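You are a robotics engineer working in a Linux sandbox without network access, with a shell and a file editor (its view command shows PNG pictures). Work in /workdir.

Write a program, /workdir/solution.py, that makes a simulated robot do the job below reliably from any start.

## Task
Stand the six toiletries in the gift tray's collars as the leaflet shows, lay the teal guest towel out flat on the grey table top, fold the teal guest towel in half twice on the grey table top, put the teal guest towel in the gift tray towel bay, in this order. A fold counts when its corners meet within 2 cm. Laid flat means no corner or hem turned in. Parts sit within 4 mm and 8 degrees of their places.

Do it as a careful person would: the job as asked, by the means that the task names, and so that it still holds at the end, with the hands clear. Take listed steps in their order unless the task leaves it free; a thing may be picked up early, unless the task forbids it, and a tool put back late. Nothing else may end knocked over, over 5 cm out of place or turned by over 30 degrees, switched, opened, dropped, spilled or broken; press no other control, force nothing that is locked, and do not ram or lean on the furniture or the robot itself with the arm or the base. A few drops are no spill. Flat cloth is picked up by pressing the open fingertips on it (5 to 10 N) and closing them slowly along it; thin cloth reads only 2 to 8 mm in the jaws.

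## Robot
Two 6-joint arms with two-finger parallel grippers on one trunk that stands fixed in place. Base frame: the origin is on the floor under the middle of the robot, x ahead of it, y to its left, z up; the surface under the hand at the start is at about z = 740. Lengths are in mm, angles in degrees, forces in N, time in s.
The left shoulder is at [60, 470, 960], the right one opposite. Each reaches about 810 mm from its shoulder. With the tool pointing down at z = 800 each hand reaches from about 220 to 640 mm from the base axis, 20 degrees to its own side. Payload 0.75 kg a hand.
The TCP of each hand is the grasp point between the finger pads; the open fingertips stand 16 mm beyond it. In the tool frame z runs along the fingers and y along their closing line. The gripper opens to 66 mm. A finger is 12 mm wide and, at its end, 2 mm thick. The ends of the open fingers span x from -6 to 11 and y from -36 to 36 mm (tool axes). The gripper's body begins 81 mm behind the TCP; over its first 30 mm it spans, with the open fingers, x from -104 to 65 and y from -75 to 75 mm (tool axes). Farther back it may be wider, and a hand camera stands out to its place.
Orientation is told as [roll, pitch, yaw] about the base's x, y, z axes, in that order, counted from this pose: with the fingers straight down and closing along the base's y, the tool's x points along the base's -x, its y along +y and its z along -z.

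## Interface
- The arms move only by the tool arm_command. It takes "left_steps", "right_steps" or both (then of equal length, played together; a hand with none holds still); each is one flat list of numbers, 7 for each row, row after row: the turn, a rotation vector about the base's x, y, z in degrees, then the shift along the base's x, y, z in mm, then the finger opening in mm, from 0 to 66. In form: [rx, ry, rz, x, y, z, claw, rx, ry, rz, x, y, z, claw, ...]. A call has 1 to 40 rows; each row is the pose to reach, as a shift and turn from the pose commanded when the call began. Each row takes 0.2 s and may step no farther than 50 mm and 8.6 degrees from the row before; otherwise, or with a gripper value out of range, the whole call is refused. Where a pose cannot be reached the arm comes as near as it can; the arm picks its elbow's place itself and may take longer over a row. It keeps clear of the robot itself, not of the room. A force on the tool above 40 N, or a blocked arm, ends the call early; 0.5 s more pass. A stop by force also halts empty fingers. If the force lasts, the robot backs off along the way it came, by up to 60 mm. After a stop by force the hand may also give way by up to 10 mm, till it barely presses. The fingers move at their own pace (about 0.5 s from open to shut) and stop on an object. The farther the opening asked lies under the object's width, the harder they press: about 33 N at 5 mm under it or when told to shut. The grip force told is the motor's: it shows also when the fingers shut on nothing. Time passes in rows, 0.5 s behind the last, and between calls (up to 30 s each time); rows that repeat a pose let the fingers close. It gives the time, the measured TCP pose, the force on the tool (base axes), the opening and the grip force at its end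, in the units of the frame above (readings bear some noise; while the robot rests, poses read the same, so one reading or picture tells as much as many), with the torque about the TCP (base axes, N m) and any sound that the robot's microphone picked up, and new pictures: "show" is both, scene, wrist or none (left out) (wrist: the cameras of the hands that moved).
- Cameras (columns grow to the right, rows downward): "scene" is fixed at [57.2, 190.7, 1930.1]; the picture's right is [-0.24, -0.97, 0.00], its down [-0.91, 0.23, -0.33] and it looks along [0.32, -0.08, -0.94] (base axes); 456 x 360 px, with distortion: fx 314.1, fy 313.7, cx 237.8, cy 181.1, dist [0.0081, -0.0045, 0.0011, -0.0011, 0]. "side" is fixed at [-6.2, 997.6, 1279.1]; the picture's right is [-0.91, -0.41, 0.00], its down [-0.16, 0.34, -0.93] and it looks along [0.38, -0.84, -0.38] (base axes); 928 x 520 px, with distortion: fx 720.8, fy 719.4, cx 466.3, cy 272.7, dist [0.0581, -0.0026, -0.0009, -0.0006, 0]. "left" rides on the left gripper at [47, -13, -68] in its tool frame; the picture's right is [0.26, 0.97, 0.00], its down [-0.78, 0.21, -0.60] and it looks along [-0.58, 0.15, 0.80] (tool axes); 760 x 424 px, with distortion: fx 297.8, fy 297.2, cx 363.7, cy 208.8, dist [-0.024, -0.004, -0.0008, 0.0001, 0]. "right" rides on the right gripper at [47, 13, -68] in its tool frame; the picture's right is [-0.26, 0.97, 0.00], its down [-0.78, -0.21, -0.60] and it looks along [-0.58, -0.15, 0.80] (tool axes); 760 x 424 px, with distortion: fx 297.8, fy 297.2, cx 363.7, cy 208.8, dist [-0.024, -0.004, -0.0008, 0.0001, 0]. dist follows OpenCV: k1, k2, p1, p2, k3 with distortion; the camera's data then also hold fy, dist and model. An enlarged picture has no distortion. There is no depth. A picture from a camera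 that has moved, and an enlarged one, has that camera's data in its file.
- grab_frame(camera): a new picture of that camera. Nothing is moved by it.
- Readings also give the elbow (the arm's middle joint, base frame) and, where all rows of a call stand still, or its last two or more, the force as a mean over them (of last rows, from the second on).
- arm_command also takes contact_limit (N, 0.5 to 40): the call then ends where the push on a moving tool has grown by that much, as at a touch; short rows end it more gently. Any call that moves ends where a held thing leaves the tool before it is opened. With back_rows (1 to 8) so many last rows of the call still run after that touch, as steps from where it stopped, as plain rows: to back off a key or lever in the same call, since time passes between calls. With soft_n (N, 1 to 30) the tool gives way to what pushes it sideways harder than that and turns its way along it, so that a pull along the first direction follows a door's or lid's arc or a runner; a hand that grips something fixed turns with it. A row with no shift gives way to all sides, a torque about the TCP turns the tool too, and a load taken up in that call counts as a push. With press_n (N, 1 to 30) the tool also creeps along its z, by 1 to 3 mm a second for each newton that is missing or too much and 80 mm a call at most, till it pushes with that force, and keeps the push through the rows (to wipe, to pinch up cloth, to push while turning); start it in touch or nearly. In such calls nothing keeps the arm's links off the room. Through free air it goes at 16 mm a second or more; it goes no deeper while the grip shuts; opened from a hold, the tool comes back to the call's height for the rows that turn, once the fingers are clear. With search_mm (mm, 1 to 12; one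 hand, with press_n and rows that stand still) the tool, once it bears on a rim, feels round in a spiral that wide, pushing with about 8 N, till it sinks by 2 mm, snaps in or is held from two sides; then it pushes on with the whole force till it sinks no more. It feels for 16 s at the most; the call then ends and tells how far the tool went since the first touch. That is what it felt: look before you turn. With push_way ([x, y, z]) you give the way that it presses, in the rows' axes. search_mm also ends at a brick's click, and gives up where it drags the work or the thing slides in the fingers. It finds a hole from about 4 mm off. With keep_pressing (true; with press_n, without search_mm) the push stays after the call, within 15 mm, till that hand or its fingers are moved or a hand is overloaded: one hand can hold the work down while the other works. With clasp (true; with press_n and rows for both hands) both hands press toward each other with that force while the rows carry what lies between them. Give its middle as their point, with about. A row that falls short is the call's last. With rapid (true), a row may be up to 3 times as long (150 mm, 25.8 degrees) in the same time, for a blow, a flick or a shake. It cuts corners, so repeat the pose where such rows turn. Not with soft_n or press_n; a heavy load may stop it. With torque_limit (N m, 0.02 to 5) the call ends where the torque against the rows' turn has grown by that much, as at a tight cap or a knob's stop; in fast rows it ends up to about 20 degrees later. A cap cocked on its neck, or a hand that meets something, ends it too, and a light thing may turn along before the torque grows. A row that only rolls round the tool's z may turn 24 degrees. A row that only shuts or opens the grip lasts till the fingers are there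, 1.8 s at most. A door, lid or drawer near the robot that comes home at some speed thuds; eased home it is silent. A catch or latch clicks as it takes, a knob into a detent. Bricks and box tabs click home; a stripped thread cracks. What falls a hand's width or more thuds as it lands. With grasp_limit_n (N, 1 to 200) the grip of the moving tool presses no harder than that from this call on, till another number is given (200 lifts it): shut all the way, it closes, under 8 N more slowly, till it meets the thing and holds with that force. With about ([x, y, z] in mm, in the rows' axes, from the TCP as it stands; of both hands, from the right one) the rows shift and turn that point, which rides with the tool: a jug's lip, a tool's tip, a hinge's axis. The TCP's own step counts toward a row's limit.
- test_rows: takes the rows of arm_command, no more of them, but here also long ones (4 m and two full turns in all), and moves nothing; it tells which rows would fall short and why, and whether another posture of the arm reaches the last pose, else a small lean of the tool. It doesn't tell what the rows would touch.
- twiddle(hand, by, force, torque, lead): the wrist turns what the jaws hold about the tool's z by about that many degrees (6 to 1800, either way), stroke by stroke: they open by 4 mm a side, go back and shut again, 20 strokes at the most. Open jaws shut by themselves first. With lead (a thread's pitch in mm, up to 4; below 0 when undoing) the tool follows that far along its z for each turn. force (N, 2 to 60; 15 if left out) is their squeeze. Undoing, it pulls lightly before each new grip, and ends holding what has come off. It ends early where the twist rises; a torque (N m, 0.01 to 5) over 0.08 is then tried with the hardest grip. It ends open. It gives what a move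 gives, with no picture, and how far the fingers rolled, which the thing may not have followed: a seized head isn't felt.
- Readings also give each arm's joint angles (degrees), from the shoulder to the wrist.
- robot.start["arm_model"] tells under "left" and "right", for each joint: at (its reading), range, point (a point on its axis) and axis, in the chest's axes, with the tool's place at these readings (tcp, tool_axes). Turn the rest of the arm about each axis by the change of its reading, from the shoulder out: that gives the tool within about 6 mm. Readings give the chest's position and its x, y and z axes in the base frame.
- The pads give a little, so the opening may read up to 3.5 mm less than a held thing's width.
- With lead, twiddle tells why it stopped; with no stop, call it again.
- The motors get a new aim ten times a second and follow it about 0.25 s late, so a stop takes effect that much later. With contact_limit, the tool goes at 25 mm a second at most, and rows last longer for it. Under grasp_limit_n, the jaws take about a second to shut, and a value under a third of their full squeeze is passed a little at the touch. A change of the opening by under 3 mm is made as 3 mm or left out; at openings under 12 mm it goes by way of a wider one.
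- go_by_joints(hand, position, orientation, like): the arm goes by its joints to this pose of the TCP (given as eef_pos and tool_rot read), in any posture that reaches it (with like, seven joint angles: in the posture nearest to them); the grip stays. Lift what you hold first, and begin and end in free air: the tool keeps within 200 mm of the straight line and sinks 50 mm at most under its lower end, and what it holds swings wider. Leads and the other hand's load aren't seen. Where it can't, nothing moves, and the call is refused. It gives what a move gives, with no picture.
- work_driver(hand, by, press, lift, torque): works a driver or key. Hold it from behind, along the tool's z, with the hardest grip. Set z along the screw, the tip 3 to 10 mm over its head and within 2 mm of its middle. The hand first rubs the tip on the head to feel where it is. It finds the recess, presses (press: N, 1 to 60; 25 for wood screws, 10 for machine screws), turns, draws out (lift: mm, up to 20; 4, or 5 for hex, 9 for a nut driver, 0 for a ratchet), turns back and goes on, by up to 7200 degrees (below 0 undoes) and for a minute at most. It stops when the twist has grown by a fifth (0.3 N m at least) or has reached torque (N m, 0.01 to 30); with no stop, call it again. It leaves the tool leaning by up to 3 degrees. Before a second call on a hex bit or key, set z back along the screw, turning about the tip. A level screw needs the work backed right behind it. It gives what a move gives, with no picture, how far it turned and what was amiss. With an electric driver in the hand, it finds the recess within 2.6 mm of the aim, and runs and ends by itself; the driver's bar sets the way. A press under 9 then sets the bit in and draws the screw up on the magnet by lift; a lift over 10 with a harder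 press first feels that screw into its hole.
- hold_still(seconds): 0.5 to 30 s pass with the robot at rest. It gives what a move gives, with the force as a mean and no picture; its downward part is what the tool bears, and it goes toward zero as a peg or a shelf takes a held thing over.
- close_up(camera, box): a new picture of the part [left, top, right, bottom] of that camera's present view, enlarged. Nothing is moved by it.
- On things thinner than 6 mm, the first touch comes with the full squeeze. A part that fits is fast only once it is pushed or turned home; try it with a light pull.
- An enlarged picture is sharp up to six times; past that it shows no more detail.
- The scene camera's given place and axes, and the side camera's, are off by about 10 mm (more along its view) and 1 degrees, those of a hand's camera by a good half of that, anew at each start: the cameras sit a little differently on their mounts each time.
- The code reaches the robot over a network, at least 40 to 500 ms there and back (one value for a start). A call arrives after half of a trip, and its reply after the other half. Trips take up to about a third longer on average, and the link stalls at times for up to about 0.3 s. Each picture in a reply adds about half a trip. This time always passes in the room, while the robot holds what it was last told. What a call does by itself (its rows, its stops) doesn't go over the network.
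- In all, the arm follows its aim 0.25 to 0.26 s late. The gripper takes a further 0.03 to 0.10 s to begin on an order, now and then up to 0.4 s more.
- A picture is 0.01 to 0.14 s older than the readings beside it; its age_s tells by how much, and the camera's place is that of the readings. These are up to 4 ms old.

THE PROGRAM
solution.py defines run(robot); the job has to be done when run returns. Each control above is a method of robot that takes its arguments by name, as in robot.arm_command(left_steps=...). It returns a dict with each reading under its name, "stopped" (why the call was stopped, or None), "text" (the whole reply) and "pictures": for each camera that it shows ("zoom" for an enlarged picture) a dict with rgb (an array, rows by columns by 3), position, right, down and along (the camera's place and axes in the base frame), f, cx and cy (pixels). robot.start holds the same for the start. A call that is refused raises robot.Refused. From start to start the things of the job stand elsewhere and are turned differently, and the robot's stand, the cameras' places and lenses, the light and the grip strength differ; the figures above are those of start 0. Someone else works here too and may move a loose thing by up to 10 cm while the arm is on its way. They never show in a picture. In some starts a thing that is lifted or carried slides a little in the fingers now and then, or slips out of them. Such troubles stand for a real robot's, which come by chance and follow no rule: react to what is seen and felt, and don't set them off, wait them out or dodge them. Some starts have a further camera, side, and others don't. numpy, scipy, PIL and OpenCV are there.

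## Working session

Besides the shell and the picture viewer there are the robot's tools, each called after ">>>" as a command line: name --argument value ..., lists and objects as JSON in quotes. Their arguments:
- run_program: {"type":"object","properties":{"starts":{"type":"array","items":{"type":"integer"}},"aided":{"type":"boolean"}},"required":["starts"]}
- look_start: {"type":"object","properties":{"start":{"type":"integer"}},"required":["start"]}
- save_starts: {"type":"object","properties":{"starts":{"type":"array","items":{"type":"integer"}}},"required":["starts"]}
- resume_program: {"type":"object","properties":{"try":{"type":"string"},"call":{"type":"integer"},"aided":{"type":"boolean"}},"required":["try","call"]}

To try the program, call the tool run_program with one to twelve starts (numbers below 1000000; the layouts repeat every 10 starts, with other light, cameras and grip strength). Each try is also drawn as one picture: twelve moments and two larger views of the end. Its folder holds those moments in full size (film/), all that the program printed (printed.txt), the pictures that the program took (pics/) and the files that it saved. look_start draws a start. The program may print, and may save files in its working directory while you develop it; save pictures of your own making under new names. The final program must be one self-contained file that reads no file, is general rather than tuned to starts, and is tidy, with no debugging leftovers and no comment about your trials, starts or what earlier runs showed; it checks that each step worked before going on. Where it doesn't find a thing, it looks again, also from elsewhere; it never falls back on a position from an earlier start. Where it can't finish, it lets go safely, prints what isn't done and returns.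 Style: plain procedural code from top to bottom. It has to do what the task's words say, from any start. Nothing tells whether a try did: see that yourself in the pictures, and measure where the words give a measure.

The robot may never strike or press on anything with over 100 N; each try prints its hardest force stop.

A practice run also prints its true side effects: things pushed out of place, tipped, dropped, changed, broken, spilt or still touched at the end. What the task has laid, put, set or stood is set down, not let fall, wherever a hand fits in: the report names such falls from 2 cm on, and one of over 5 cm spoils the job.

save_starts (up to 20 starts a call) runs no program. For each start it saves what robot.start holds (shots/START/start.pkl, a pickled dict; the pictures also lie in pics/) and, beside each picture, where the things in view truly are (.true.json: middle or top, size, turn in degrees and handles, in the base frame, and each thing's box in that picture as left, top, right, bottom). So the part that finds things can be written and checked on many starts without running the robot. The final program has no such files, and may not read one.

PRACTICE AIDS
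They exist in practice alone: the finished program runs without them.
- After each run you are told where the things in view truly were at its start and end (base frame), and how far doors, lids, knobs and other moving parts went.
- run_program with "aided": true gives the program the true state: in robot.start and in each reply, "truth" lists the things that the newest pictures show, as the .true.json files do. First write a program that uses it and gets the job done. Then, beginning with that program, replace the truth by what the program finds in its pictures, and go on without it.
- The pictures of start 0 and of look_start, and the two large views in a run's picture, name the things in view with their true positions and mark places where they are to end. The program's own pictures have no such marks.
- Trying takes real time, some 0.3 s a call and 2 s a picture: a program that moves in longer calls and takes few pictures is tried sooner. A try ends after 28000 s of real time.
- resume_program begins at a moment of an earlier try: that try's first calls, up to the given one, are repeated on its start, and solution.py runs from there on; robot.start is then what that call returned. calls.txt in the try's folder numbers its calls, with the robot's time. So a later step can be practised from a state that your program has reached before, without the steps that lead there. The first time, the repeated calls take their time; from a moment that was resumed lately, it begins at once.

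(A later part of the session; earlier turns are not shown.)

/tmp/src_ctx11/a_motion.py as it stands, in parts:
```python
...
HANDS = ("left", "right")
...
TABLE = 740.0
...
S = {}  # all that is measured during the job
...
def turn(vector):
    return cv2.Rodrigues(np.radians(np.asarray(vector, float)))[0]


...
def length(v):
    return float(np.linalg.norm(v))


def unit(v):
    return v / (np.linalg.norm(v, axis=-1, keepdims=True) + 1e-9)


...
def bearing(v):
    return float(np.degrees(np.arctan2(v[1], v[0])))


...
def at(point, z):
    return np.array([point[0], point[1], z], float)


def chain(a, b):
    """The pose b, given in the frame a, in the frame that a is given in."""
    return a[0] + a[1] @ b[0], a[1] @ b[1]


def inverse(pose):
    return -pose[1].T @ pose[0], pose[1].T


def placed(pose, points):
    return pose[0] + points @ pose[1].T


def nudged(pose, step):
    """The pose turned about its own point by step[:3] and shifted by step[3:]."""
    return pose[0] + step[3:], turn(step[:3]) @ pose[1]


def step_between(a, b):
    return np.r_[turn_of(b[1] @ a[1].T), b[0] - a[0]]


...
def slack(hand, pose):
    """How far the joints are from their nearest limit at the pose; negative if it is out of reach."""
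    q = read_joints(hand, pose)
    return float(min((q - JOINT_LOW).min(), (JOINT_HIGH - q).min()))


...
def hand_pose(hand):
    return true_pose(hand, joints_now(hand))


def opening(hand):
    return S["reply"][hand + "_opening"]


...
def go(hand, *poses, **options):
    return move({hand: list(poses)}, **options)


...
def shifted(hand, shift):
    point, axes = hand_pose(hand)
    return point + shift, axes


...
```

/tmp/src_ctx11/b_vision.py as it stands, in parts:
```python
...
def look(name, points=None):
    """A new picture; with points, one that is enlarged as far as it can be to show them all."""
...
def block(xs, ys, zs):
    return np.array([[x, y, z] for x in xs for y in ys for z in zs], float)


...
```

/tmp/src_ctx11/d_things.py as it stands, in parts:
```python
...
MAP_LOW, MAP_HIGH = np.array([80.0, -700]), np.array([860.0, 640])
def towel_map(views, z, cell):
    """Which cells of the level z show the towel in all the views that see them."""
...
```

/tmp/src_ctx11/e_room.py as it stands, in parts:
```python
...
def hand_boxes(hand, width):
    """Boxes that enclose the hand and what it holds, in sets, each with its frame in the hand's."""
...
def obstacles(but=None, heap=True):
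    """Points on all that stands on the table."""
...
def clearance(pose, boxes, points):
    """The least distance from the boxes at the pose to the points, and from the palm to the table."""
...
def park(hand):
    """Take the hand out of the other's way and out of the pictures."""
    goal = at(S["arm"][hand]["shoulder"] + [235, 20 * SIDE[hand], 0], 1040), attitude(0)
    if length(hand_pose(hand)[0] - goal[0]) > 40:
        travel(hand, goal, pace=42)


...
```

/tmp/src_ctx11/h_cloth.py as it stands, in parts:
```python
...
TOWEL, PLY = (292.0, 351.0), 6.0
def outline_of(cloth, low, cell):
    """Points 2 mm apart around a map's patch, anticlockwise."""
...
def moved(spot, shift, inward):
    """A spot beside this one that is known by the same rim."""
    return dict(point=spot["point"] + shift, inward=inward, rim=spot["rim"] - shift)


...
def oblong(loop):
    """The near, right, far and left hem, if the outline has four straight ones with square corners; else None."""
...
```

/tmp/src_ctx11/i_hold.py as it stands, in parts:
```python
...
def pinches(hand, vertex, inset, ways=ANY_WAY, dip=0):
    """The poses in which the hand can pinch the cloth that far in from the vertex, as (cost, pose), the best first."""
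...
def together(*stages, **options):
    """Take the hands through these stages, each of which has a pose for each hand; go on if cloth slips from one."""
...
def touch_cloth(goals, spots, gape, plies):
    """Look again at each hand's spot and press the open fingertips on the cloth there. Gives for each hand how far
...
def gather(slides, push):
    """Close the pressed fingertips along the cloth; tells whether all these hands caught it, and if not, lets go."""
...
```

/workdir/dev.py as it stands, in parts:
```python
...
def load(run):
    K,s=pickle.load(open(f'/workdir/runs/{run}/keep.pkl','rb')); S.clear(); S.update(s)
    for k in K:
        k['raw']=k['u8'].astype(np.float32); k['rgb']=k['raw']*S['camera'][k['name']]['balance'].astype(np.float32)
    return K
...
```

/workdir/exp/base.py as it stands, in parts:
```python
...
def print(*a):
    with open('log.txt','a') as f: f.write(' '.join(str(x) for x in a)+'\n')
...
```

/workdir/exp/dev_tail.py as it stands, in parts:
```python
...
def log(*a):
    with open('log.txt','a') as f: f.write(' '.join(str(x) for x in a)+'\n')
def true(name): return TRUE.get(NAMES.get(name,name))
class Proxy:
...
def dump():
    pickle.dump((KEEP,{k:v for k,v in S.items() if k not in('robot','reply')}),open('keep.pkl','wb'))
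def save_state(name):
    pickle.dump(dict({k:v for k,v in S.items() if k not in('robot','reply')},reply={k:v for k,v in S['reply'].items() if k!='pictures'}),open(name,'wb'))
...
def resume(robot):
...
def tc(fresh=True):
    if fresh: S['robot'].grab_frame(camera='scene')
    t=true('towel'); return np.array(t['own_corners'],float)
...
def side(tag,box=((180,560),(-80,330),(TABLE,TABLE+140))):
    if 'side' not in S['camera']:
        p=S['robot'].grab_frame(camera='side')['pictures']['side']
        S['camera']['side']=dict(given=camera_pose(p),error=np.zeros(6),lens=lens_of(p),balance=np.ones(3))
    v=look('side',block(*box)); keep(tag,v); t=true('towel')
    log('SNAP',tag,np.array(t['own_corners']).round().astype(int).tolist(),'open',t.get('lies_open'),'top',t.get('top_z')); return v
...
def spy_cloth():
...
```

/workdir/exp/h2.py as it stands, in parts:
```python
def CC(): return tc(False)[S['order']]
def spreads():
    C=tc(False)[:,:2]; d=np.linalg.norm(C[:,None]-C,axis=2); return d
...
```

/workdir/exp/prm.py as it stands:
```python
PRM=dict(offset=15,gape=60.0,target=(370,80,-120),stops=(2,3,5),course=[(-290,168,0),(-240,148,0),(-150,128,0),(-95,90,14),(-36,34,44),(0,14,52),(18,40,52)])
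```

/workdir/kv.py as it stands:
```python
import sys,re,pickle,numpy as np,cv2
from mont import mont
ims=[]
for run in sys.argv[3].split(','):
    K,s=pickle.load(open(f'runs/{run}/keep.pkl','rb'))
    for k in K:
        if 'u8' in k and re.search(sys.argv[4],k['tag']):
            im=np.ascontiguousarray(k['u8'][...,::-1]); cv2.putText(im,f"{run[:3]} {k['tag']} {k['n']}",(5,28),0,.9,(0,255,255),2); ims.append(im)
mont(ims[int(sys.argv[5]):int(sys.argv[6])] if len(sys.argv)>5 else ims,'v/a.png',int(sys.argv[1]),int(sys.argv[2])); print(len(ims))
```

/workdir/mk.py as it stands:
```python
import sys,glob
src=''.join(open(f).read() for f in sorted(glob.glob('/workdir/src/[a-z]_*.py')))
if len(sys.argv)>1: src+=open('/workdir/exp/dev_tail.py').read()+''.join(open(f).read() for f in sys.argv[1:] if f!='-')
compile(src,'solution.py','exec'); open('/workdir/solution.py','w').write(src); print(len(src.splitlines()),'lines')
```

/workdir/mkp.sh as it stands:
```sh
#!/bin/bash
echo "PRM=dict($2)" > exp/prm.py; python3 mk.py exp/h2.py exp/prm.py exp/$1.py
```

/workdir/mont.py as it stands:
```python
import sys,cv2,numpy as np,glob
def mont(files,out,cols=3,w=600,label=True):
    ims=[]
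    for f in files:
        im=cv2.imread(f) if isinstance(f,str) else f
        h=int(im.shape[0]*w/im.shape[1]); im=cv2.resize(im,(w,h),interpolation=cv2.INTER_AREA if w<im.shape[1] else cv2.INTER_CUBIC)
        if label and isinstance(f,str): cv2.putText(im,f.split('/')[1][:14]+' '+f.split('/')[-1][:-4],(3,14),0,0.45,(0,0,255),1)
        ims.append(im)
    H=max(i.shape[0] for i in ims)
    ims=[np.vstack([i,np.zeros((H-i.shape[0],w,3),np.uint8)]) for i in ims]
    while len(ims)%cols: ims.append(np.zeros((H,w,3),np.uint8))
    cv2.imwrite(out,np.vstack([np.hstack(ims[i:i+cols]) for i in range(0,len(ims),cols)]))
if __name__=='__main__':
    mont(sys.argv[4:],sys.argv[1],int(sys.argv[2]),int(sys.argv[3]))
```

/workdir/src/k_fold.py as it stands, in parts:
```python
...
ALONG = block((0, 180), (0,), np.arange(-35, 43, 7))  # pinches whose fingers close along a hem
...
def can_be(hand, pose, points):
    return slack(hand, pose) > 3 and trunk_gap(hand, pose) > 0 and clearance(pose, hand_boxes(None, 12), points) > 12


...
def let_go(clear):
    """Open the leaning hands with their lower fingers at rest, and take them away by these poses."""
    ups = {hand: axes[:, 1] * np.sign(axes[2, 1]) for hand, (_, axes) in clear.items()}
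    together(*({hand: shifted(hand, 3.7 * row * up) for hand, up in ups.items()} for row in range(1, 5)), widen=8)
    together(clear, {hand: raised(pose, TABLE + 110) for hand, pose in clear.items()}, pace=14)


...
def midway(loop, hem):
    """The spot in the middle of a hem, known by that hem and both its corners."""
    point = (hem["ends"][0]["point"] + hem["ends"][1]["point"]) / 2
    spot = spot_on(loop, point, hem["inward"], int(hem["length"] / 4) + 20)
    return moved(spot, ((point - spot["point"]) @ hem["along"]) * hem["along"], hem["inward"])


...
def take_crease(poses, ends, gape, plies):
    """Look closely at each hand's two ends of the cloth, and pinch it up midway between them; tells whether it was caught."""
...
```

>>> resume_program --try "062_start11" --call 464 --aided true

```text
start 11: the program ran to its end; ended at 794 s after 30 calls; force stops 0; side effects: none; picture: runs/064_start11/film.png
truly, at the start (base frame, mm): small shower gel bottle middle [383.0, 390.0, 783.0], turned 75.0 degrees; small bath foam bottle middle [301.0, 250.0, 783.0], turned -65.0 degrees; rose soap carton middle [551.0, 297.0, 775.0], turned 161.0 degrees; body butter jar middle [328.0, 551.0, 760.0], turned -42.0 degrees; lip balm stick middle [395.0, 243.0, 773.0], turned -49.0 degrees; bath oil vial middle [421.0, 338.0, 772.0], turned -77.0 degrees; teal guest towel middle [494.0, 59.0, 763.0], its own corners [[453.0, 135.0, 743.0], [442.0, 30.0, 743.0], [499.0, -85.0, 743.0], [501.0, 133.0, 751.0]], 22% lying open; grey table top top [578.0, 50.0, 740.0], turned 90.0 degrees; gift tray towel bay top [378.0, -260.0, 746.0], turned 90.0 degrees; gift tray middle [413.0, -260.0, 755.0], turned -90.0 degrees; gift set leaflet middle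 [715.0, -3.0, 873.0], turned -100.0 degrees
truly, at the end (base frame, mm): small shower gel bottle middle [515.0, -148.0, 789.0], turned 121.0 degrees; small bath foam bottle middle [515.0, -188.0, 789.0], turned 10.0 degrees; rose soap carton middle [516.0, -242.0, 781.0], turned 90.0 degrees; body butter jar middle [515.0, -301.0, 766.0], turned -133.0 degrees; lip balm stick middle [516.0, -344.0, 779.0], turned -47.0 degrees; bath oil vial middle [515.0, -375.0, 778.0], turned -62.0 degrees; teal guest towel middle [403.0, 148.0, 752.0], its own corners [[507.0, 185.0, 757.0], [504.0, 199.0, 748.0], [508.0, 193.0, 743.0], [500.0, 163.0, 744.0]], 27% lying open; grey table top top [578.0, 50.0, 740.0], turned 90.0 degrees; gift tray towel bay top [378.0, -260.0, 746.0], turned 90.0 degrees; gift tray middle [413.0, -260.0, 755.0], turned -90.0 degrees; gift set leaflet middle [715.0, -3.0, 873.0], turned -100.0 degrees
```

```bash
cd /workdir; grep -E "RES|goals|plan|leans|lopsided|Error|short" runs/064_start11/log.txt | cut -c1-220; python3 kv.py 3 600 064_start11 '.'
```

```text
   goals [('l', [488.0, 137.8], [486.4, 136.7, 749.0], [489.9, 136.4, 743.4])]
#483 grab_frame left look<look_<lopsided<fold<fold_again
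   lopsided [('l', array([ 0.1, 18. ,  0. ]))]
   leans [0, 0, 0, 14, 44, 44, 44] True
   plan (array([370.,  80., 740.]), -119.99999999999999, [[1, 1, 1, 13, 43]])
RES hang 192 ABCD [[18, 59, 47], [2, 70, 41], [-22, 59, 38], [-51, 49, 45]] 69.0 8.1
RES s2 132 ABCD [[-13, 72, 5], [-46, 73, 3], [-58, 66, 5], [-61, 73, 11]] 48.0 8.1
RES s3 89 ABCD [[-71, 75, 3], [-102, 73, 3], [-113, 67, 5], [-117, 73, 11]] 46.0 7.6
RES s5 15 ABCD [[-132, 70, 4], [-163, 61, 3], [-165, 55, 8], [-156, 64, 18]] 36.0 7.8
RES free 109 ABCD [[-156, 69, 4], [-186, 61, 3], [-189, 54, 8], [-179, 64, 17]] 36.0 31.8
5
```

View /workdir/v/a.png

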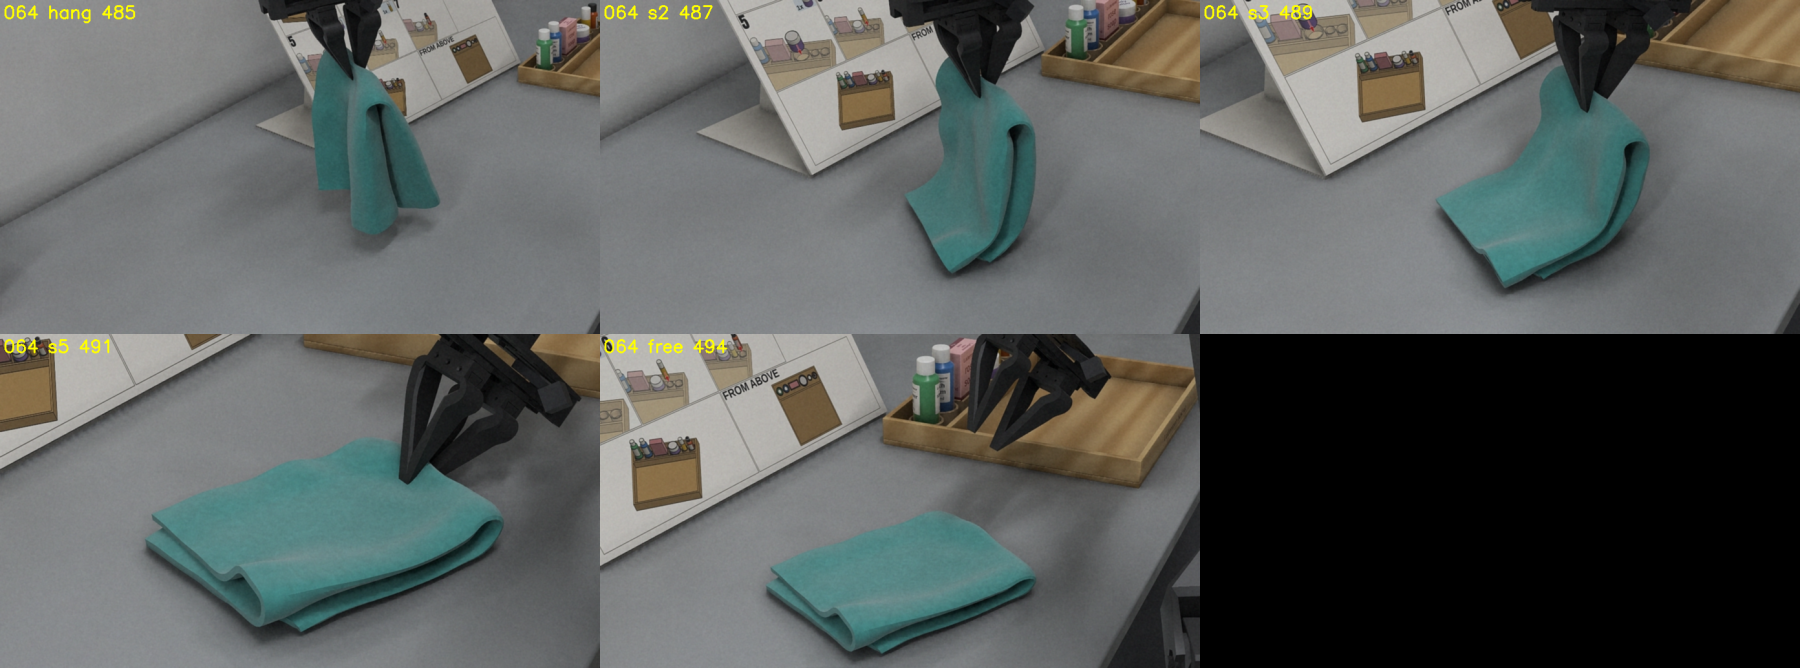

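```bash
cd /workdir && cat > exp/w18.py <<'EOF'
def report(tag,frame,hand='left',pic=True):
    p=hand_pose(hand)[0]
    if pic: side(tag,((p[0]-110,p[0]+110),(p[1]-200,p[1]+200),(TABLE,TABLE+110)))
    else: tc()
    C=placed(inverse(frame),CC()); P=placed(inverse(frame),p)
    o=[2,1,0,3] if frame[1][1,0]<0 else [3,0,1,2]
    log('RES',tag,p.round(),round(np.degrees(np.arcsin(abs(hand_pose(hand)[1][2,1])))),'ABCD',(C-at(P,0))[o].round().astype(int).tolist(),spreads().max().round(),opening(hand))
def fold_again(loop, hems):
    ends, sides = [midway(loop, hem) for hem in hems[1::2]], [midway(loop, hem) for hem in hems[::2]]
    along, middle = unit(ends[1]["point"] - ends[0]["point"]), (sides[0]["point"] + sides[1]["point"]) / 2
    middle += along * (((ends[0]["point"] + ends[1]["point"]) / 2 - middle) @ along)
    middle += PRM['offset']*unit(sides[1]["point"] - sides[0]["point"])
    park("right")
    options = pinches("left", dict(point=middle, inward=np.cross(along, Z)), 0, ALONG)
    take_crease(dict(left=options[0][1]), dict(left=ends), PRM['gape'], 2)
    point,axes=hand_pose('left'); frame=(at(point,TABLE),turn(Z*bearing(PRM['way']*along))); pts=obstacles(heap=False)
    def stage(x,z,lean,y=0,yaw=0):
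        for l in np.linspace(lean,0,8):
            pose=chain(frame,(np.array([x,y,z],float),turn(Z*yaw)@turn(Y*l)@frame[1].T@axes))
            if can_be('left',pose,pts): return pose
        return pose
    for i,leg in enumerate(PRM['legs']):
        together(*[dict(left=stage(*c)) for c in leg],pace=PRM.get('pace',16))
        f=(frame[0],turn(Z*(leg[-1][4] if len(leg[-1])>4 else 0))@frame[1]); report('s%d'%i,f)
    let_go(dict(left=(hand_pose('left')[0]+18*f[1][:,0]+26*Z,hand_pose('left')[1]))); report('free',f)
def body(robot):
    spy_cloth(); log(PRM)
    views=[look(h) for h in HANDS]; loop=outline_of(towel_map(views,TABLE+PLY/2,2.0),MAP_LOW,2.0); hems=oblong(loop)
    fold_again(loop,hems)
def run(robot):
    robot=Proxy(robot); resume(robot)
    try: body(robot)
    except Exception: log(traceback.format_exc()); print('failed')
    log('END',robot.n); dump(); save_state('state.pkl')
EOF
./mkp.sh w18 "offset=10,gape=60.0,way=1,pace=20,legs=[[(0,50,0),(60,70,20),(150,70,36)],[(240,70,44)],[(290,70,44)],[(340,60,44)],[(380,14,52)]]"
```

```text
2533 lines
```

>>> resume_program --try "062_start11" --call 464 --aided true

```text
start 11: the program ran to its end; ended at 788 s after 28 calls; force stops 0; side effects: none; picture: runs/065_start11/film.png
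truly, at the start (base frame, mm): small shower gel bottle middle [383.0, 390.0, 783.0], turned 75.0 degrees; small bath foam bottle middle [301.0, 250.0, 783.0], turned -65.0 degrees; rose soap carton middle [551.0, 297.0, 775.0], turned 161.0 degrees; body butter jar middle [328.0, 551.0, 760.0], turned -42.0 degrees; lip balm stick middle [395.0, 243.0, 773.0], turned -49.0 degrees; bath oil vial middle [421.0, 338.0, 772.0], turned -77.0 degrees; teal guest towel middle [494.0, 59.0, 763.0], its own corners [[453.0, 135.0, 743.0], [442.0, 30.0, 743.0], [499.0, -85.0, 743.0], [501.0, 133.0, 751.0]], 22% lying open; grey table top top [578.0, 50.0, 740.0], turned 90.0 degrees; gift tray towel bay top [378.0, -260.0, 746.0], turned 90.0 degrees; gift tray middle [413.0, -260.0, 755.0], turned -90.0 degrees; gift set leaflet middle [715.0, -3.0, 873.0], turned -100.0 degrees
truly, at the end (base frame, mm): small shower gel bottle middle [515.0, -148.0, 789.0], turned 121.0 degrees; small bath foam bottle middle [515.0, -188.0, 789.0], turned 10.0 degrees; rose soap carton middle [516.0, -242.0, 781.0], turned 90.0 degrees; body butter jar middle [515.0, -301.0, 766.0], turned -133.0 degrees; lip balm stick middle [516.0, -344.0, 779.0], turned -47.0 degrees; bath oil vial middle [515.0, -375.0, 778.0], turned -62.0 degrees; teal guest towel middle [490.0, 453.0, 755.0], its own corners [[564.0, 456.0, 746.0], [563.0, 446.0, 743.0], [553.0, 355.0, 743.0], [553.0, 362.0, 750.0]], 25% lying open; grey table top top [578.0, 50.0, 740.0], turned 90.0 degrees; gift tray towel bay top [378.0, -260.0, 746.0], turned 90.0 degrees; bath bead box middle [848.0, 650.0, 777.0], turned -97.0 degrees; gift tray middle [413.0, -260.0, 755.0], turned -90.0 degrees
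```

```bash
cd /workdir; grep -E "RES|goals|plan|leans|lopsided|Error|short" runs/065_start11/log.txt | cut -c1-220; python3 kv.py 3 600 065_start11 '.'
```

```text
   goals [('l', [483.0, 137.8], [480.3, 137.5, 749.0], [481.3, 136.6, 743.0])]
RES s0 [477. 287. 794.] 36 ABCD [[15, -79, 9], [10, -78, 3], [-147, -65, 3], [-143, -64, 9]] 163.0 7.8
RES s1 [487. 374. 812.] 45 ABCD [[-39, -79, 10], [-48, -77, 3], [-143, -65, 3], [-138, -64, 10]] 104.0 7.6
RES s2 [486. 425. 810.] 45 ABCD [[-36, -76, 9], [-46, -76, 3], [-141, -71, 3], [-135, -70, 10]] 105.0 7.6
RES s3 [488. 473. 799.] 45 ABCD [[-44, -76, 8], [-54, -76, 3], [-148, -70, 3], [-142, -69, 10]] 104.0 7.6
RES s4 [488. 514. 755.] 53 ABCD [[-58, -77, 6], [-67, -76, 3], [-157, -69, 3], [-150, -67, 10]] 100.0 7.6
RES free [490. 533. 849.] 53 ABCD [[-76, -75, 6], [-86, -75, 3], [-177, -66, 3], [-170, -66, 10]] 102.0 32.1
6
```

View /workdir/v/a.png

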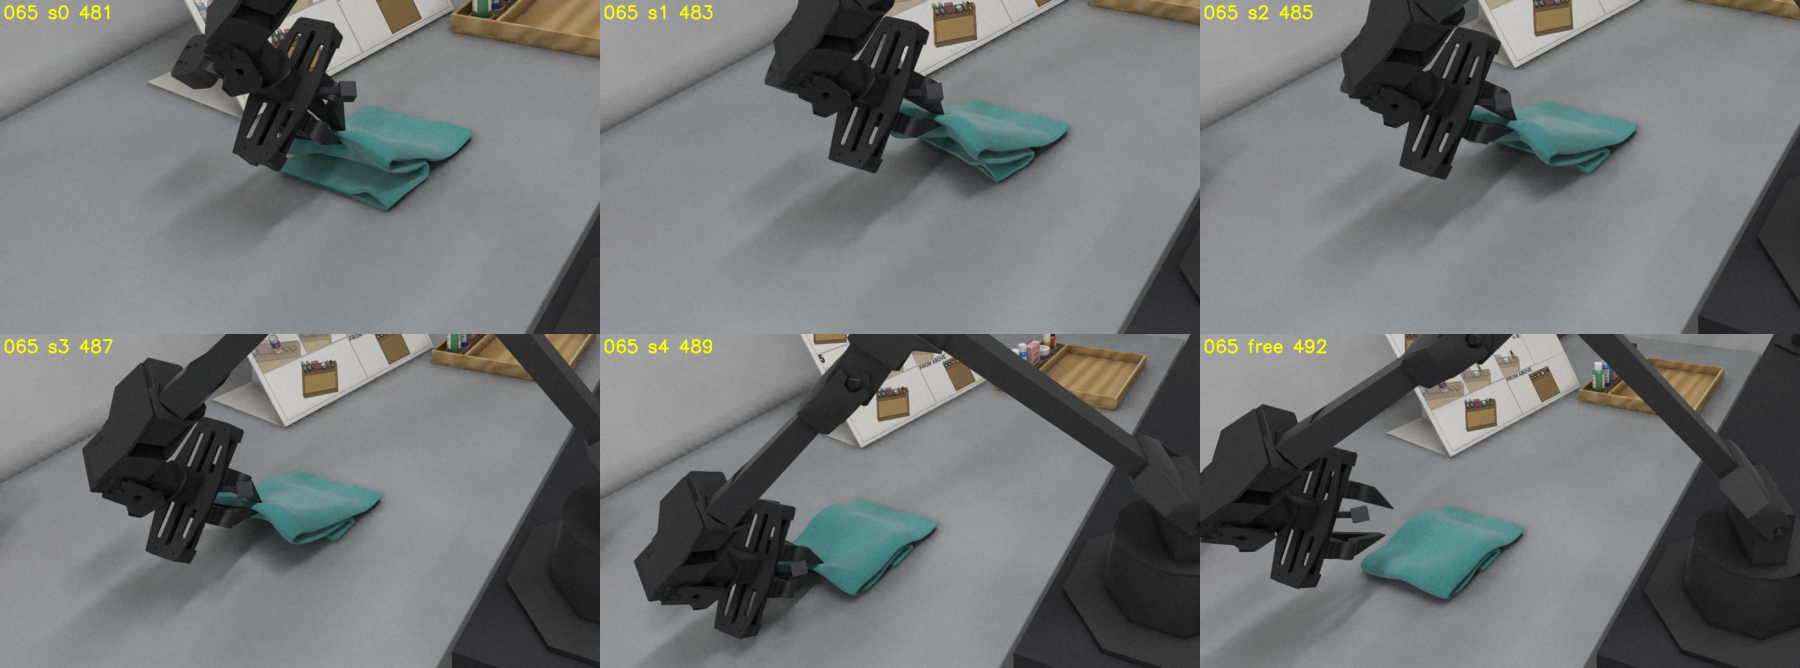

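```bash
cd /workdir && cat > exp/w19.py <<'EOF'
def report(tag,frame,hand='left',pic=True):
    p=hand_pose(hand)[0]
    if pic: side(tag,((p[0]-120,p[0]+80),(p[1]-90,p[1]+200),(TABLE,TABLE+80)))
    else: tc()
    C=placed(inverse(frame),CC()); P=placed(inverse(frame),p)
    log('RES',tag,p.round(),round(np.degrees(np.arcsin(abs(hand_pose(hand)[1][2,1])))),'ABCD',(C-at(P,0))[[1,2,3,0]].round().astype(int).tolist(),spreads().max().round(),opening(hand))
def scoop2(hand,spot,bite,height,plies,axes):
    jaws = unit(axes[:, 1] * [1, 1, 0]) * np.sign(axes[:, 1] @ spot["inward"])
    steepest = np.degrees(np.arcsin(abs(axes[2, 1])))
    def rolled(inner, width):
        dip, hinge = min(np.degrees(np.arcsin(min(1,height / width))), steepest), np.cross(jaws, Z)
        return inner - turn(hinge * dip) @ jaws * width / 2, turn(hinge * (dip - steepest)) @ axes
    G=PRM['gape']
    point, start = rolled(spot["point"] + bite * spot["inward"] + height * Z, G)
    if not touch_cloth({hand:(point - (1+3*(plies-1))*Z, start)}, {hand:spot}, G, plies): return False
    inner = hand_pose(hand)[0] + G/2 * start[:, 1] * np.sign(start[:, 1] @ jaws)
    S['inner']=inner
    go(hand, *(rolled(inner, width) for width in np.arange(G-4, 17, -4)), widen=-4, press_n=8, push_way=[0, 0, -1])
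    go(hand, rolled(inner, 14), press_n=8, push_way=[0, 0, -1])
    return gather({hand:jaws}, 8)
def fold_again(loop, hems):
    left=hems[3]; spot=midway(loop,left)
    spot=moved(spot,(73-PRM['aside'])*-left['along'],left['inward'])
    park("right")
    options = pinches("left", spot, PRM['bite']-8, block((-90,90),(0,),(PRM.get('tilt',0),)), PRM['lean'])
    options=[o for o in options if o[1][1][0,0]<0]
    C0=tc()[S['order']]
    ok=scoop2('left',spot,PRM['bite'],PRM['height'],2,options[0][1][1])
    point,axes=hand_pose('left'); way=-spot['inward']; frame=(at(point,TABLE),turn(Z*bearing(-way))); pts=obstacles(heap=False)
    o=placed((np.zeros(3),frame[1].T),point-(C0[0]+C0[3])/2); log('RES grip',ok,o,placed((np.zeros(3),frame[1].T),S['inner']-(C0[0]+C0[3])/2)); report('scooped',frame)
    go('left',(point+6*Z,axes),(point+6*Z+PRM['drag']*way,axes),pace=20); report('dragged',frame,pic=False)
    C=CC(); start=hand_pose('left'); back=unit(((C[0]+C[3])/2-(C[1]+C[2])/2)*[1,1,0]); f=(at((C[1]+C[2])/2,TABLE),turn(Z*bearing(-back)))
    end=placed(f,np.array([-o[0]+PRM['allow'],o[1],PRM['land']])), f[1]@turn(-Y*(PRM['lean']+PRM['lean2']))@frame[1].T@axes
    step=step_between(start,end); L=length(step[3:])
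    arc=[nudged(start,np.r_[step[:3]*t,step[3:]*s+Z*r*L]) for s,r,t in PRM['arc']]
    log('   slack',[round(slack('left',p)) for p in arc],[round(clearance(p,hand_boxes(None,30),pts)) for p in arc])
    go('left',*arc[:-2],pace=20); report('over',f)
    go('left',*arc[-2:],pace=12); report('landed',f)
    p,a=hand_pose('left')
    let_go(dict(left=(p+PRM['out'][0]*f[1][:,0]+PRM['out'][1]*Z,a))); report('free',f); go('left',shifted('left',100*Z+200*Y)); side('end',((p[0]-120,p[0]+80),(p[1]-90,p[1]+200),(TABLE,TABLE+40)))
def body(robot):
    spy_cloth(); log(PRM)
    views=[look(h) for h in HANDS]; loop=outline_of(towel_map(views,TABLE+PLY/2,2.0),MAP_LOW,2.0); hems=oblong(loop)
    C=tc(); S['order']=[i for i in (np.argmin(C[:,2]-50*np.sign(C[:,1]-140)),np.argmin(C[:,2]+50*np.sign(C[:,1]-140)),np.argmax(C[:,2]-50*np.sign(C[:,1]-140)),np.argmax(C[:,2]+50*np.sign(C[:,1]-140)))]
    fold_again(loop,hems)
def run(robot):
    robot=Proxy(robot); resume(robot)
    try: body(robot)
    except Exception: log(traceback.format_exc()); print('failed')
    log('END',robot.n); dump(); save_state('state.pkl')
EOF
./mkp.sh w19 "aside=55,gape=54.0,bite=32,height=10,lean=46,lean2=50,drag=290,allow=0,land=20,out=(45,22),arc=[(0.09,0.2,0.15),(0.3,0.33,0.4),(0.55,0.33,0.65),(0.8,0.22,0.9),(0.96,0.09,1),(1,0,1)]"
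```

```text
2549 lines
```

>>> resume_program --try "062_start11" --call 464 --aided true

```text
start 11: the program ran to its end; ended at 789 s after 27 calls; force stops 0; side effects: none; picture: runs/066_start11/film.png
truly, at the start (base frame, mm): small shower gel bottle middle [383.0, 390.0, 783.0], turned 75.0 degrees; small bath foam bottle middle [301.0, 250.0, 783.0], turned -65.0 degrees; rose soap carton middle [551.0, 297.0, 775.0], turned 161.0 degrees; body butter jar middle [328.0, 551.0, 760.0], turned -42.0 degrees; lip balm stick middle [395.0, 243.0, 773.0], turned -49.0 degrees; bath oil vial middle [421.0, 338.0, 772.0], turned -77.0 degrees; teal guest towel middle [494.0, 59.0, 763.0], its own corners [[453.0, 135.0, 743.0], [442.0, 30.0, 743.0], [499.0, -85.0, 743.0], [501.0, 133.0, 751.0]], 22% lying open; grey table top top [578.0, 50.0, 740.0], turned 90.0 degrees; gift tray towel bay top [378.0, -260.0, 746.0], turned 90.0 degrees; gift tray middle [413.0, -260.0, 755.0], turned -90.0 degrees; gift set leaflet middle [715.0, -3.0, 873.0], turned -100.0 degrees
truly, at the end (base frame, mm): small shower gel bottle middle [515.0, -148.0, 789.0], turned 121.0 degrees; small bath foam bottle middle [515.0, -188.0, 789.0], turned 10.0 degrees; rose soap carton middle [516.0, -242.0, 781.0], turned 90.0 degrees; body butter jar middle [515.0, -301.0, 766.0], turned -133.0 degrees; lip balm stick middle [516.0, -344.0, 779.0], turned -47.0 degrees; bath oil vial middle [515.0, -375.0, 778.0], turned -62.0 degrees; teal guest towel middle [471.0, 347.0, 753.0], its own corners [[544.0, 347.0, 767.0], [546.0, 336.0, 762.0], [531.0, 213.0, 743.0], [530.0, 217.0, 750.0]], 34% lying open; grey table top top [578.0, 50.0, 740.0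], turned 90.0 degrees; gift tray towel bay top [378.0, -260.0, 746.0], turned 90.0 degrees; gift tray middle [413.0, -260.0, 755.0], turned -90.0 degrees; bath bead box middle [848.0, 650.0, 777.0], turned -97.0 degrees
```

```bash
cd /workdir; grep -E "RES|goals|plan|slack|lopsided|Error|short" runs/066_start11/log.txt | cut -c1-220; python3 kv.py 3 600 066_start11 '.'
```

```text
RES grip True [ 29.  -55.6  -4.4] [ 29.3 -62.1   2.3]
RES scooped [491. 287. 742.] 46 ABCD [[327, 50, 3], [323, 49, 10], [-20, 57, 9], [-16, 52, 3]] 347.0 4.8
RES dragged [485. 561. 742.] 47 ABCD [[348, 44, 3], [344, 43, 10], [-11, 63, 10], [-8, 57, 3]] 359.0 4.5
   slack [17, 15, 5, -12, -25, -32] [48, 46, -33, -133, -189, -217]
#483 t=782 real=67 move<fold_again<body l n=17 [483.6 381.6 855.3] F=[ 3.7  1.  -2.1] o=2.5 g=33.2  stopped in row 16 (left hand): the arm was blocked; the commanded pose is now the measured one ['left hand out of reach,
RES over [484. 382. 855.] 65 ABCD [[167, 54, 3], [163, 53, 10], [-5, 61, 107], [26, 64, 77]] 172.0 2.5
#485 t=784 real=72 move<fold_again<body l n=15 [491.5 393.3 871.8] F=[-16.3  -3.   18.3] o=2.5 g=32.9  stopped in row 4 (left hand): the arm was blocked (hand on something outside); the commanded pose is now the measured
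RES landed [491. 393. 872.] 59 ABCD [[179, 47, 3], [175, 46, 10], [-5, 61, 125], [28, 66, 80]] 184.0 2.5
RES free [490. 348. 894.] 60 ABCD [[133, 47, 3], [129, 45, 10], [-1, 54, 27], [10, 57, 22]] 135.0 31.6
#490 t=789 real=81 move<fold_again<body l n=7 [494.  501.4 971.3] F=[-2.  -1.2 -5.8] o=31.6 g=0.1   ['left hand out of reach, approached as far as the arm can: row 6 (row 6: joint 5 at its end (1 is at the shoulder); sho
5
```

View /workdir/v/a.png

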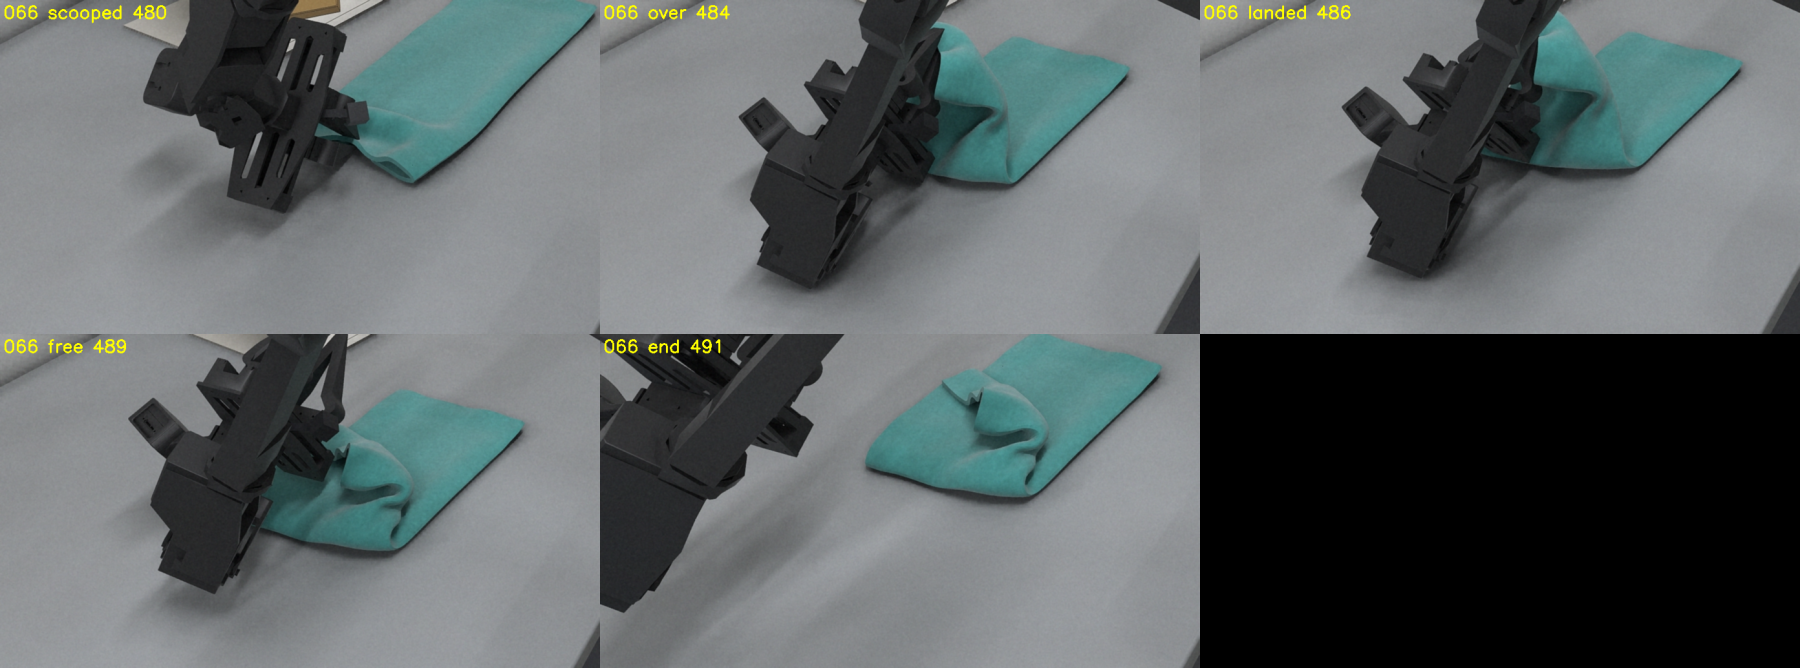

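```bash
cd /workdir && sed -i "s/turn(-Y\*(PRM\['lean'\]+PRM\['lean2'\]))/turn(Y*(PRM['lean']+PRM['lean2']))/; s/go('left',(point+6\*Z,axes),(point+6\*Z+PRM\['drag'\]\*way,axes),pace=20)/go('left',(point+16*Z,axes),(point+16*Z+PRM['drag']*way,axes),pace=20)/" exp/w19.py && ./mkp.sh w19 "aside=55,gape=58.0,bite=38,height=10,lean=46,lean2=50,drag=290,allow=0,land=20,out=(45,22),arc=[(0.09,0.2,0.15),(0.3,0.33,0.4),(0.55,0.33,0.65),(0.8,0.22,0.9),(0.96,0.09,1),(1,0,1)]"
```

```text
2549 lines
```

>>> resume_program --try "062_start11" --call 464 --aided true

```text
start 11: the program ran to its end; ended at 792 s after 27 calls; force stops 0; side effects: none; picture: runs/067_start11/film.png
truly, at the start (base frame, mm): small shower gel bottle middle [383.0, 390.0, 783.0], turned 75.0 degrees; small bath foam bottle middle [301.0, 250.0, 783.0], turned -65.0 degrees; rose soap carton middle [551.0, 297.0, 775.0], turned 161.0 degrees; body butter jar middle [328.0, 551.0, 760.0], turned -42.0 degrees; lip balm stick middle [395.0, 243.0, 773.0], turned -49.0 degrees; bath oil vial middle [421.0, 338.0, 772.0], turned -77.0 degrees; teal guest towel middle [494.0, 59.0, 763.0], its own corners [[453.0, 135.0, 743.0], [442.0, 30.0, 743.0], [499.0, -85.0, 743.0], [501.0, 133.0, 751.0]], 22% lying open; grey table top top [578.0, 50.0, 740.0], turned 90.0 degrees; gift tray towel bay top [378.0, -260.0, 746.0], turned 90.0 degrees; gift tray middle [413.0, -260.0, 755.0], turned -90.0 degrees; gift set leaflet middle [715.0, -3.0, 873.0], turned -100.0 degrees
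truly, at the end (base frame, mm): small shower gel bottle middle [515.0, -148.0, 789.0], turned 121.0 degrees; small bath foam bottle middle [515.0, -188.0, 789.0], turned 10.0 degrees; rose soap carton middle [516.0, -242.0, 781.0], turned 90.0 degrees; body butter jar middle [515.0, -301.0, 766.0], turned -133.0 degrees; lip balm stick middle [516.0, -344.0, 779.0], turned -47.0 degrees; bath oil vial middle [515.0, -375.0, 778.0], turned -62.0 degrees; teal guest towel middle [479.0, 322.0, 753.0], its own corners [[546.0, 235.0, 757.0], [547.0, 263.0, 763.0], [546.0, 225.0, 743.0], [545.0, 229.0, 749.0]], 27% lying open; grey table top top [578.0, 50.0, 740.0], turned 90.0 degrees; gift tray towel bay top [378.0, -260.0, 746.0], turned 90.0 degrees; gift tray middle [413.0, -260.0, 755.0], turned -90.0 degrees; bath bead box middle [848.0, 650.0, 777.0], turned -97.0 degrees
```

```bash
cd /workdir; grep -E "RES|goals|plan|slack|lopsided|Error|short" runs/067_start11/log.txt | cut -c1-220; python3 kv.py 3 600 067_start11 '.'
```

```text
RES grip True [ 36.6 -57.   -3.7] [ 35.  -62.5   2.3]
RES scooped [490. 279. 742.] 46 ABCD [[317, 52, 3], [314, 51, 10], [-32, 50, 4], [-24, 47, 3]] 349.0 5.4
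RES dragged [481. 561. 747.] 46 ABCD [[336, 63, 3], [331, 62, 10], [-25, 57, 7], [-17, 53, 3]] 361.0 4.2
   slack [32, 43, 41, 22, 6, 1] [100, 100, 100, 76, 40, 25]
RES over [488. 324. 823.] 41 ABCD [[100, 55, 3], [96, 54, 10], [12, 62, 91], [-9, 58, 91]] 109.0 4.0
RES landed [487. 266. 759.] 50 ABCD [[43, 58, 3], [39, 57, 10], [15, 59, 37], [6, 56, 23]] 37.0 4.0
#488 t=790 real=86 move<together<let_go<fold_again l n=10 [487.8 231.2 783.5] F=[-17.7  17.5   4.9] o=31.5 g=0.0   ['left hand out of reach, approached as far as the arm can: row 5 (row 5: joint 2 at its end (1 is at the
RES free [488. 231. 784.] 50 ABCD [[8, 58, 3], [4, 57, 9], [-2, 58, 17], [-30, 60, 23]] 38.0 31.5
5
```

View /workdir/v/a.png

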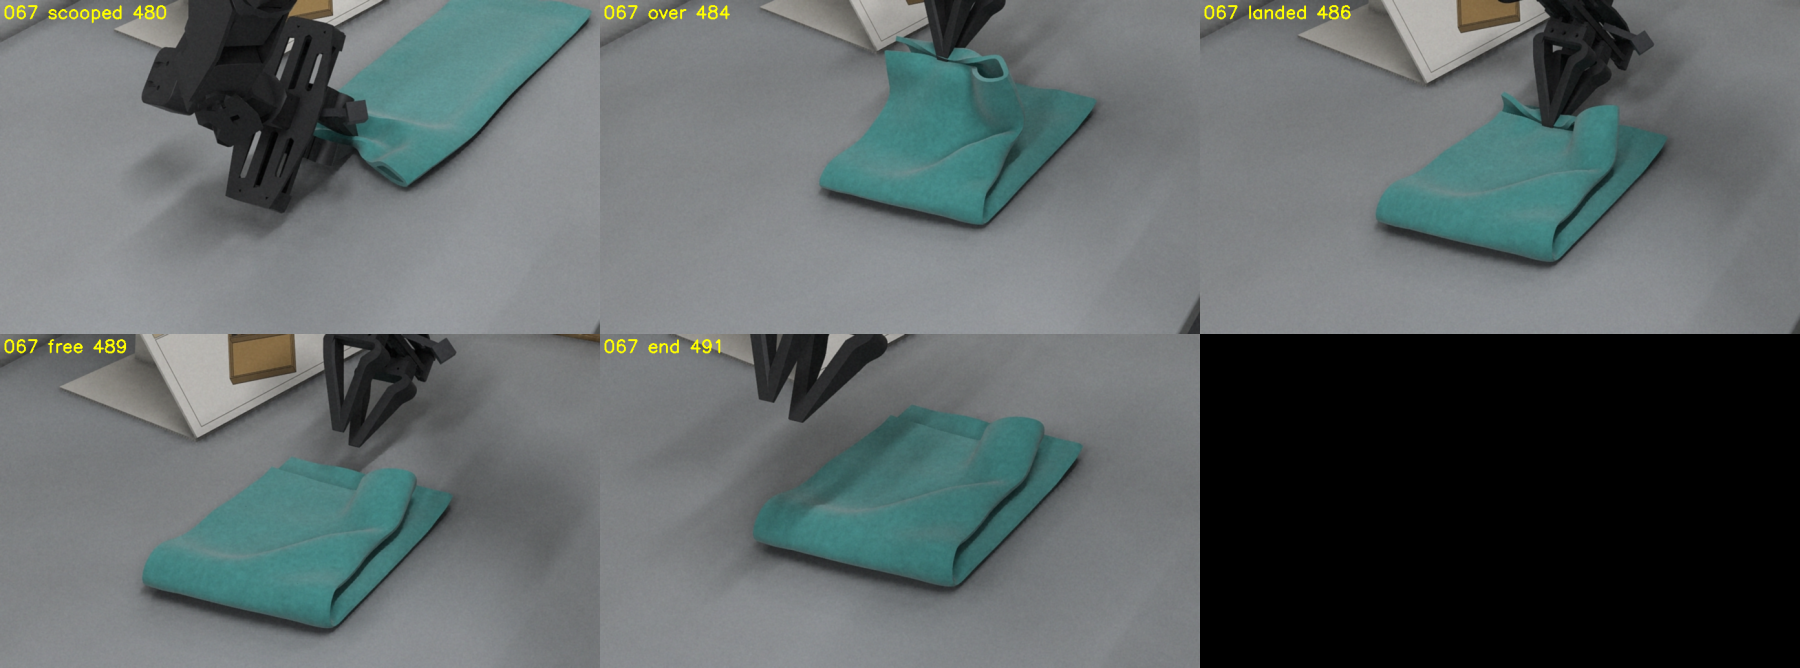

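```bash
cd /workdir && python3 - <<'EOF'
import json,glob
for s in range(20):
    T={}
    for f in glob.glob(f'shots/{s}/pics/*.true.json'):
        d=json.load(open(f)); d=d if isinstance(d,list) else d.get('things',d)
        for t in d: T[t['name']]=t
    t=T.get('grey table top'); tr=T['gift tray']
    print(s,{k:v for k,v in t.items() if k not in('name','box')} if t else None,tr['centre'],[(n,x.get('centre')) for n,x in T.items() if not any(w in n for w in('towel','tray','table top','leaflet','bottle','carton','jar','stick','vial'))] if s<10 else '')
EOF
python3 - <<'EOF'
import cv2,numpy as np
ims=[cv2.imread(f'/workdir/shots/{s}/pics/000_scene.png') for s in range(10)]
ims=[cv2.resize(i,(400,316)) for i in ims]
cv2.imwrite('/workdir/v/a.png',np.vstack([np.hstack(ims[:5]),np.hstack(ims[5:])]))
EOF
```

```text
0 {'top': [528.0, -100.0, 740.0], 'size': [1380.0, 700.0], 'yaw': 90.0} [363.0, -410.0, 755.0] [('folded orange t-shirt', [368.0, 1032.0, 750.0])]
1 {'top': [578.0, 50.0, 740.0], 'size': [1380.0, 700.0], 'yaw': 90.0} [413.0, -260.0, 755.0] []
2 {'top': [528.0, -100.0, 740.0], 'size': [1380.0, 700.0], 'yaw': 90.0} [363.0, -410.0, 755.0] []
3 {'top': [528.0, 0.0, 740.0], 'size': [1380.0, 700.0], 'yaw': 90.0} [363.0, -310.0, 755.0] []
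4 {'top': [528.0, -100.0, 740.0], 'size': [1380.0, 700.0], 'yaw': 90.0} [363.0, -410.0, 755.0] []
5 {'top': [528.0, 0.0, 740.0], 'size': [1380.0, 700.0], 'yaw': 90.0} [363.0, -310.0, 755.0] []
6 {'top': [628.0, 0.0, 740.0], 'size': [1380.0, 700.0], 'yaw': 90.0} [463.0, -310.0, 755.0] []
7 {'top': [578.0, -50.0, 740.0], 'size': [1380.0, 700.0], 'yaw': 90.0} [413.0, -360.0, 755.0] []
8 {'top': [528.0, -150.0, 740.0], 'size': [1380.0, 700.0], 'yaw': 90.0} [363.0, -460.0, 755.0] []
9 {'top': [578.0, -150.0, 740.0], 'size': [1380.0, 700.0], 'yaw': 90.0} [413.0, -460.0, 755.0] []
10 {'top': [528.0, -100.0, 740.0], 'size': [1380.0, 700.0], 'yaw': 90.0} [363.0, -410.0, 755.0] 
11 {'top': [578.0, 50.0, 740.0], 'size': [1380.0, 700.0], 'yaw': 90.0} [413.0, -260.0, 755.0] 
12 {'top': [528.0, -100.0, 740.0], 'size': [1380.0, 700.0], 'yaw': 90.0} [363.0, -410.0, 755.0] 
13 {'top': [528.0, 0.0, 740.0], 'size': [1380.0, 700.0], 'yaw': 90.0} [363.0, -310.0, 755.0] 
14 {'top': [528.0, -100.0, 740.0], 'size': [1380.0, 700.0], 'yaw': 90.0} [363.0, -410.0, 755.0] 
15 {'top': [528.0, 0.0, 740.0], 'size': [1380.0, 700.0], 'yaw': 90.0} [363.0, -310.0, 755.0] 
16 {'top': [628.0, 0.0, 740.0], 'size': [1380.0, 700.0], 'yaw': 90.0} [463.0, -310.0, 755.0] 
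17 {'top': [578.0, -50.0, 740.0], 'size': [1380.0, 700.0], 'yaw': 90.0} [413.0, -360.0, 755.0] 
18 {'top': [528.0, -150.0, 740.0], 'size': [1380.0, 700.0], 'yaw': 90.0} [363.0, -460.0, 755.0] 
19 {'top': [578.0, -150.0, 740.0], 'size': [1380.0, 700.0], 'yaw': 90.0} [413.0, -460.0, 755.0] 
```

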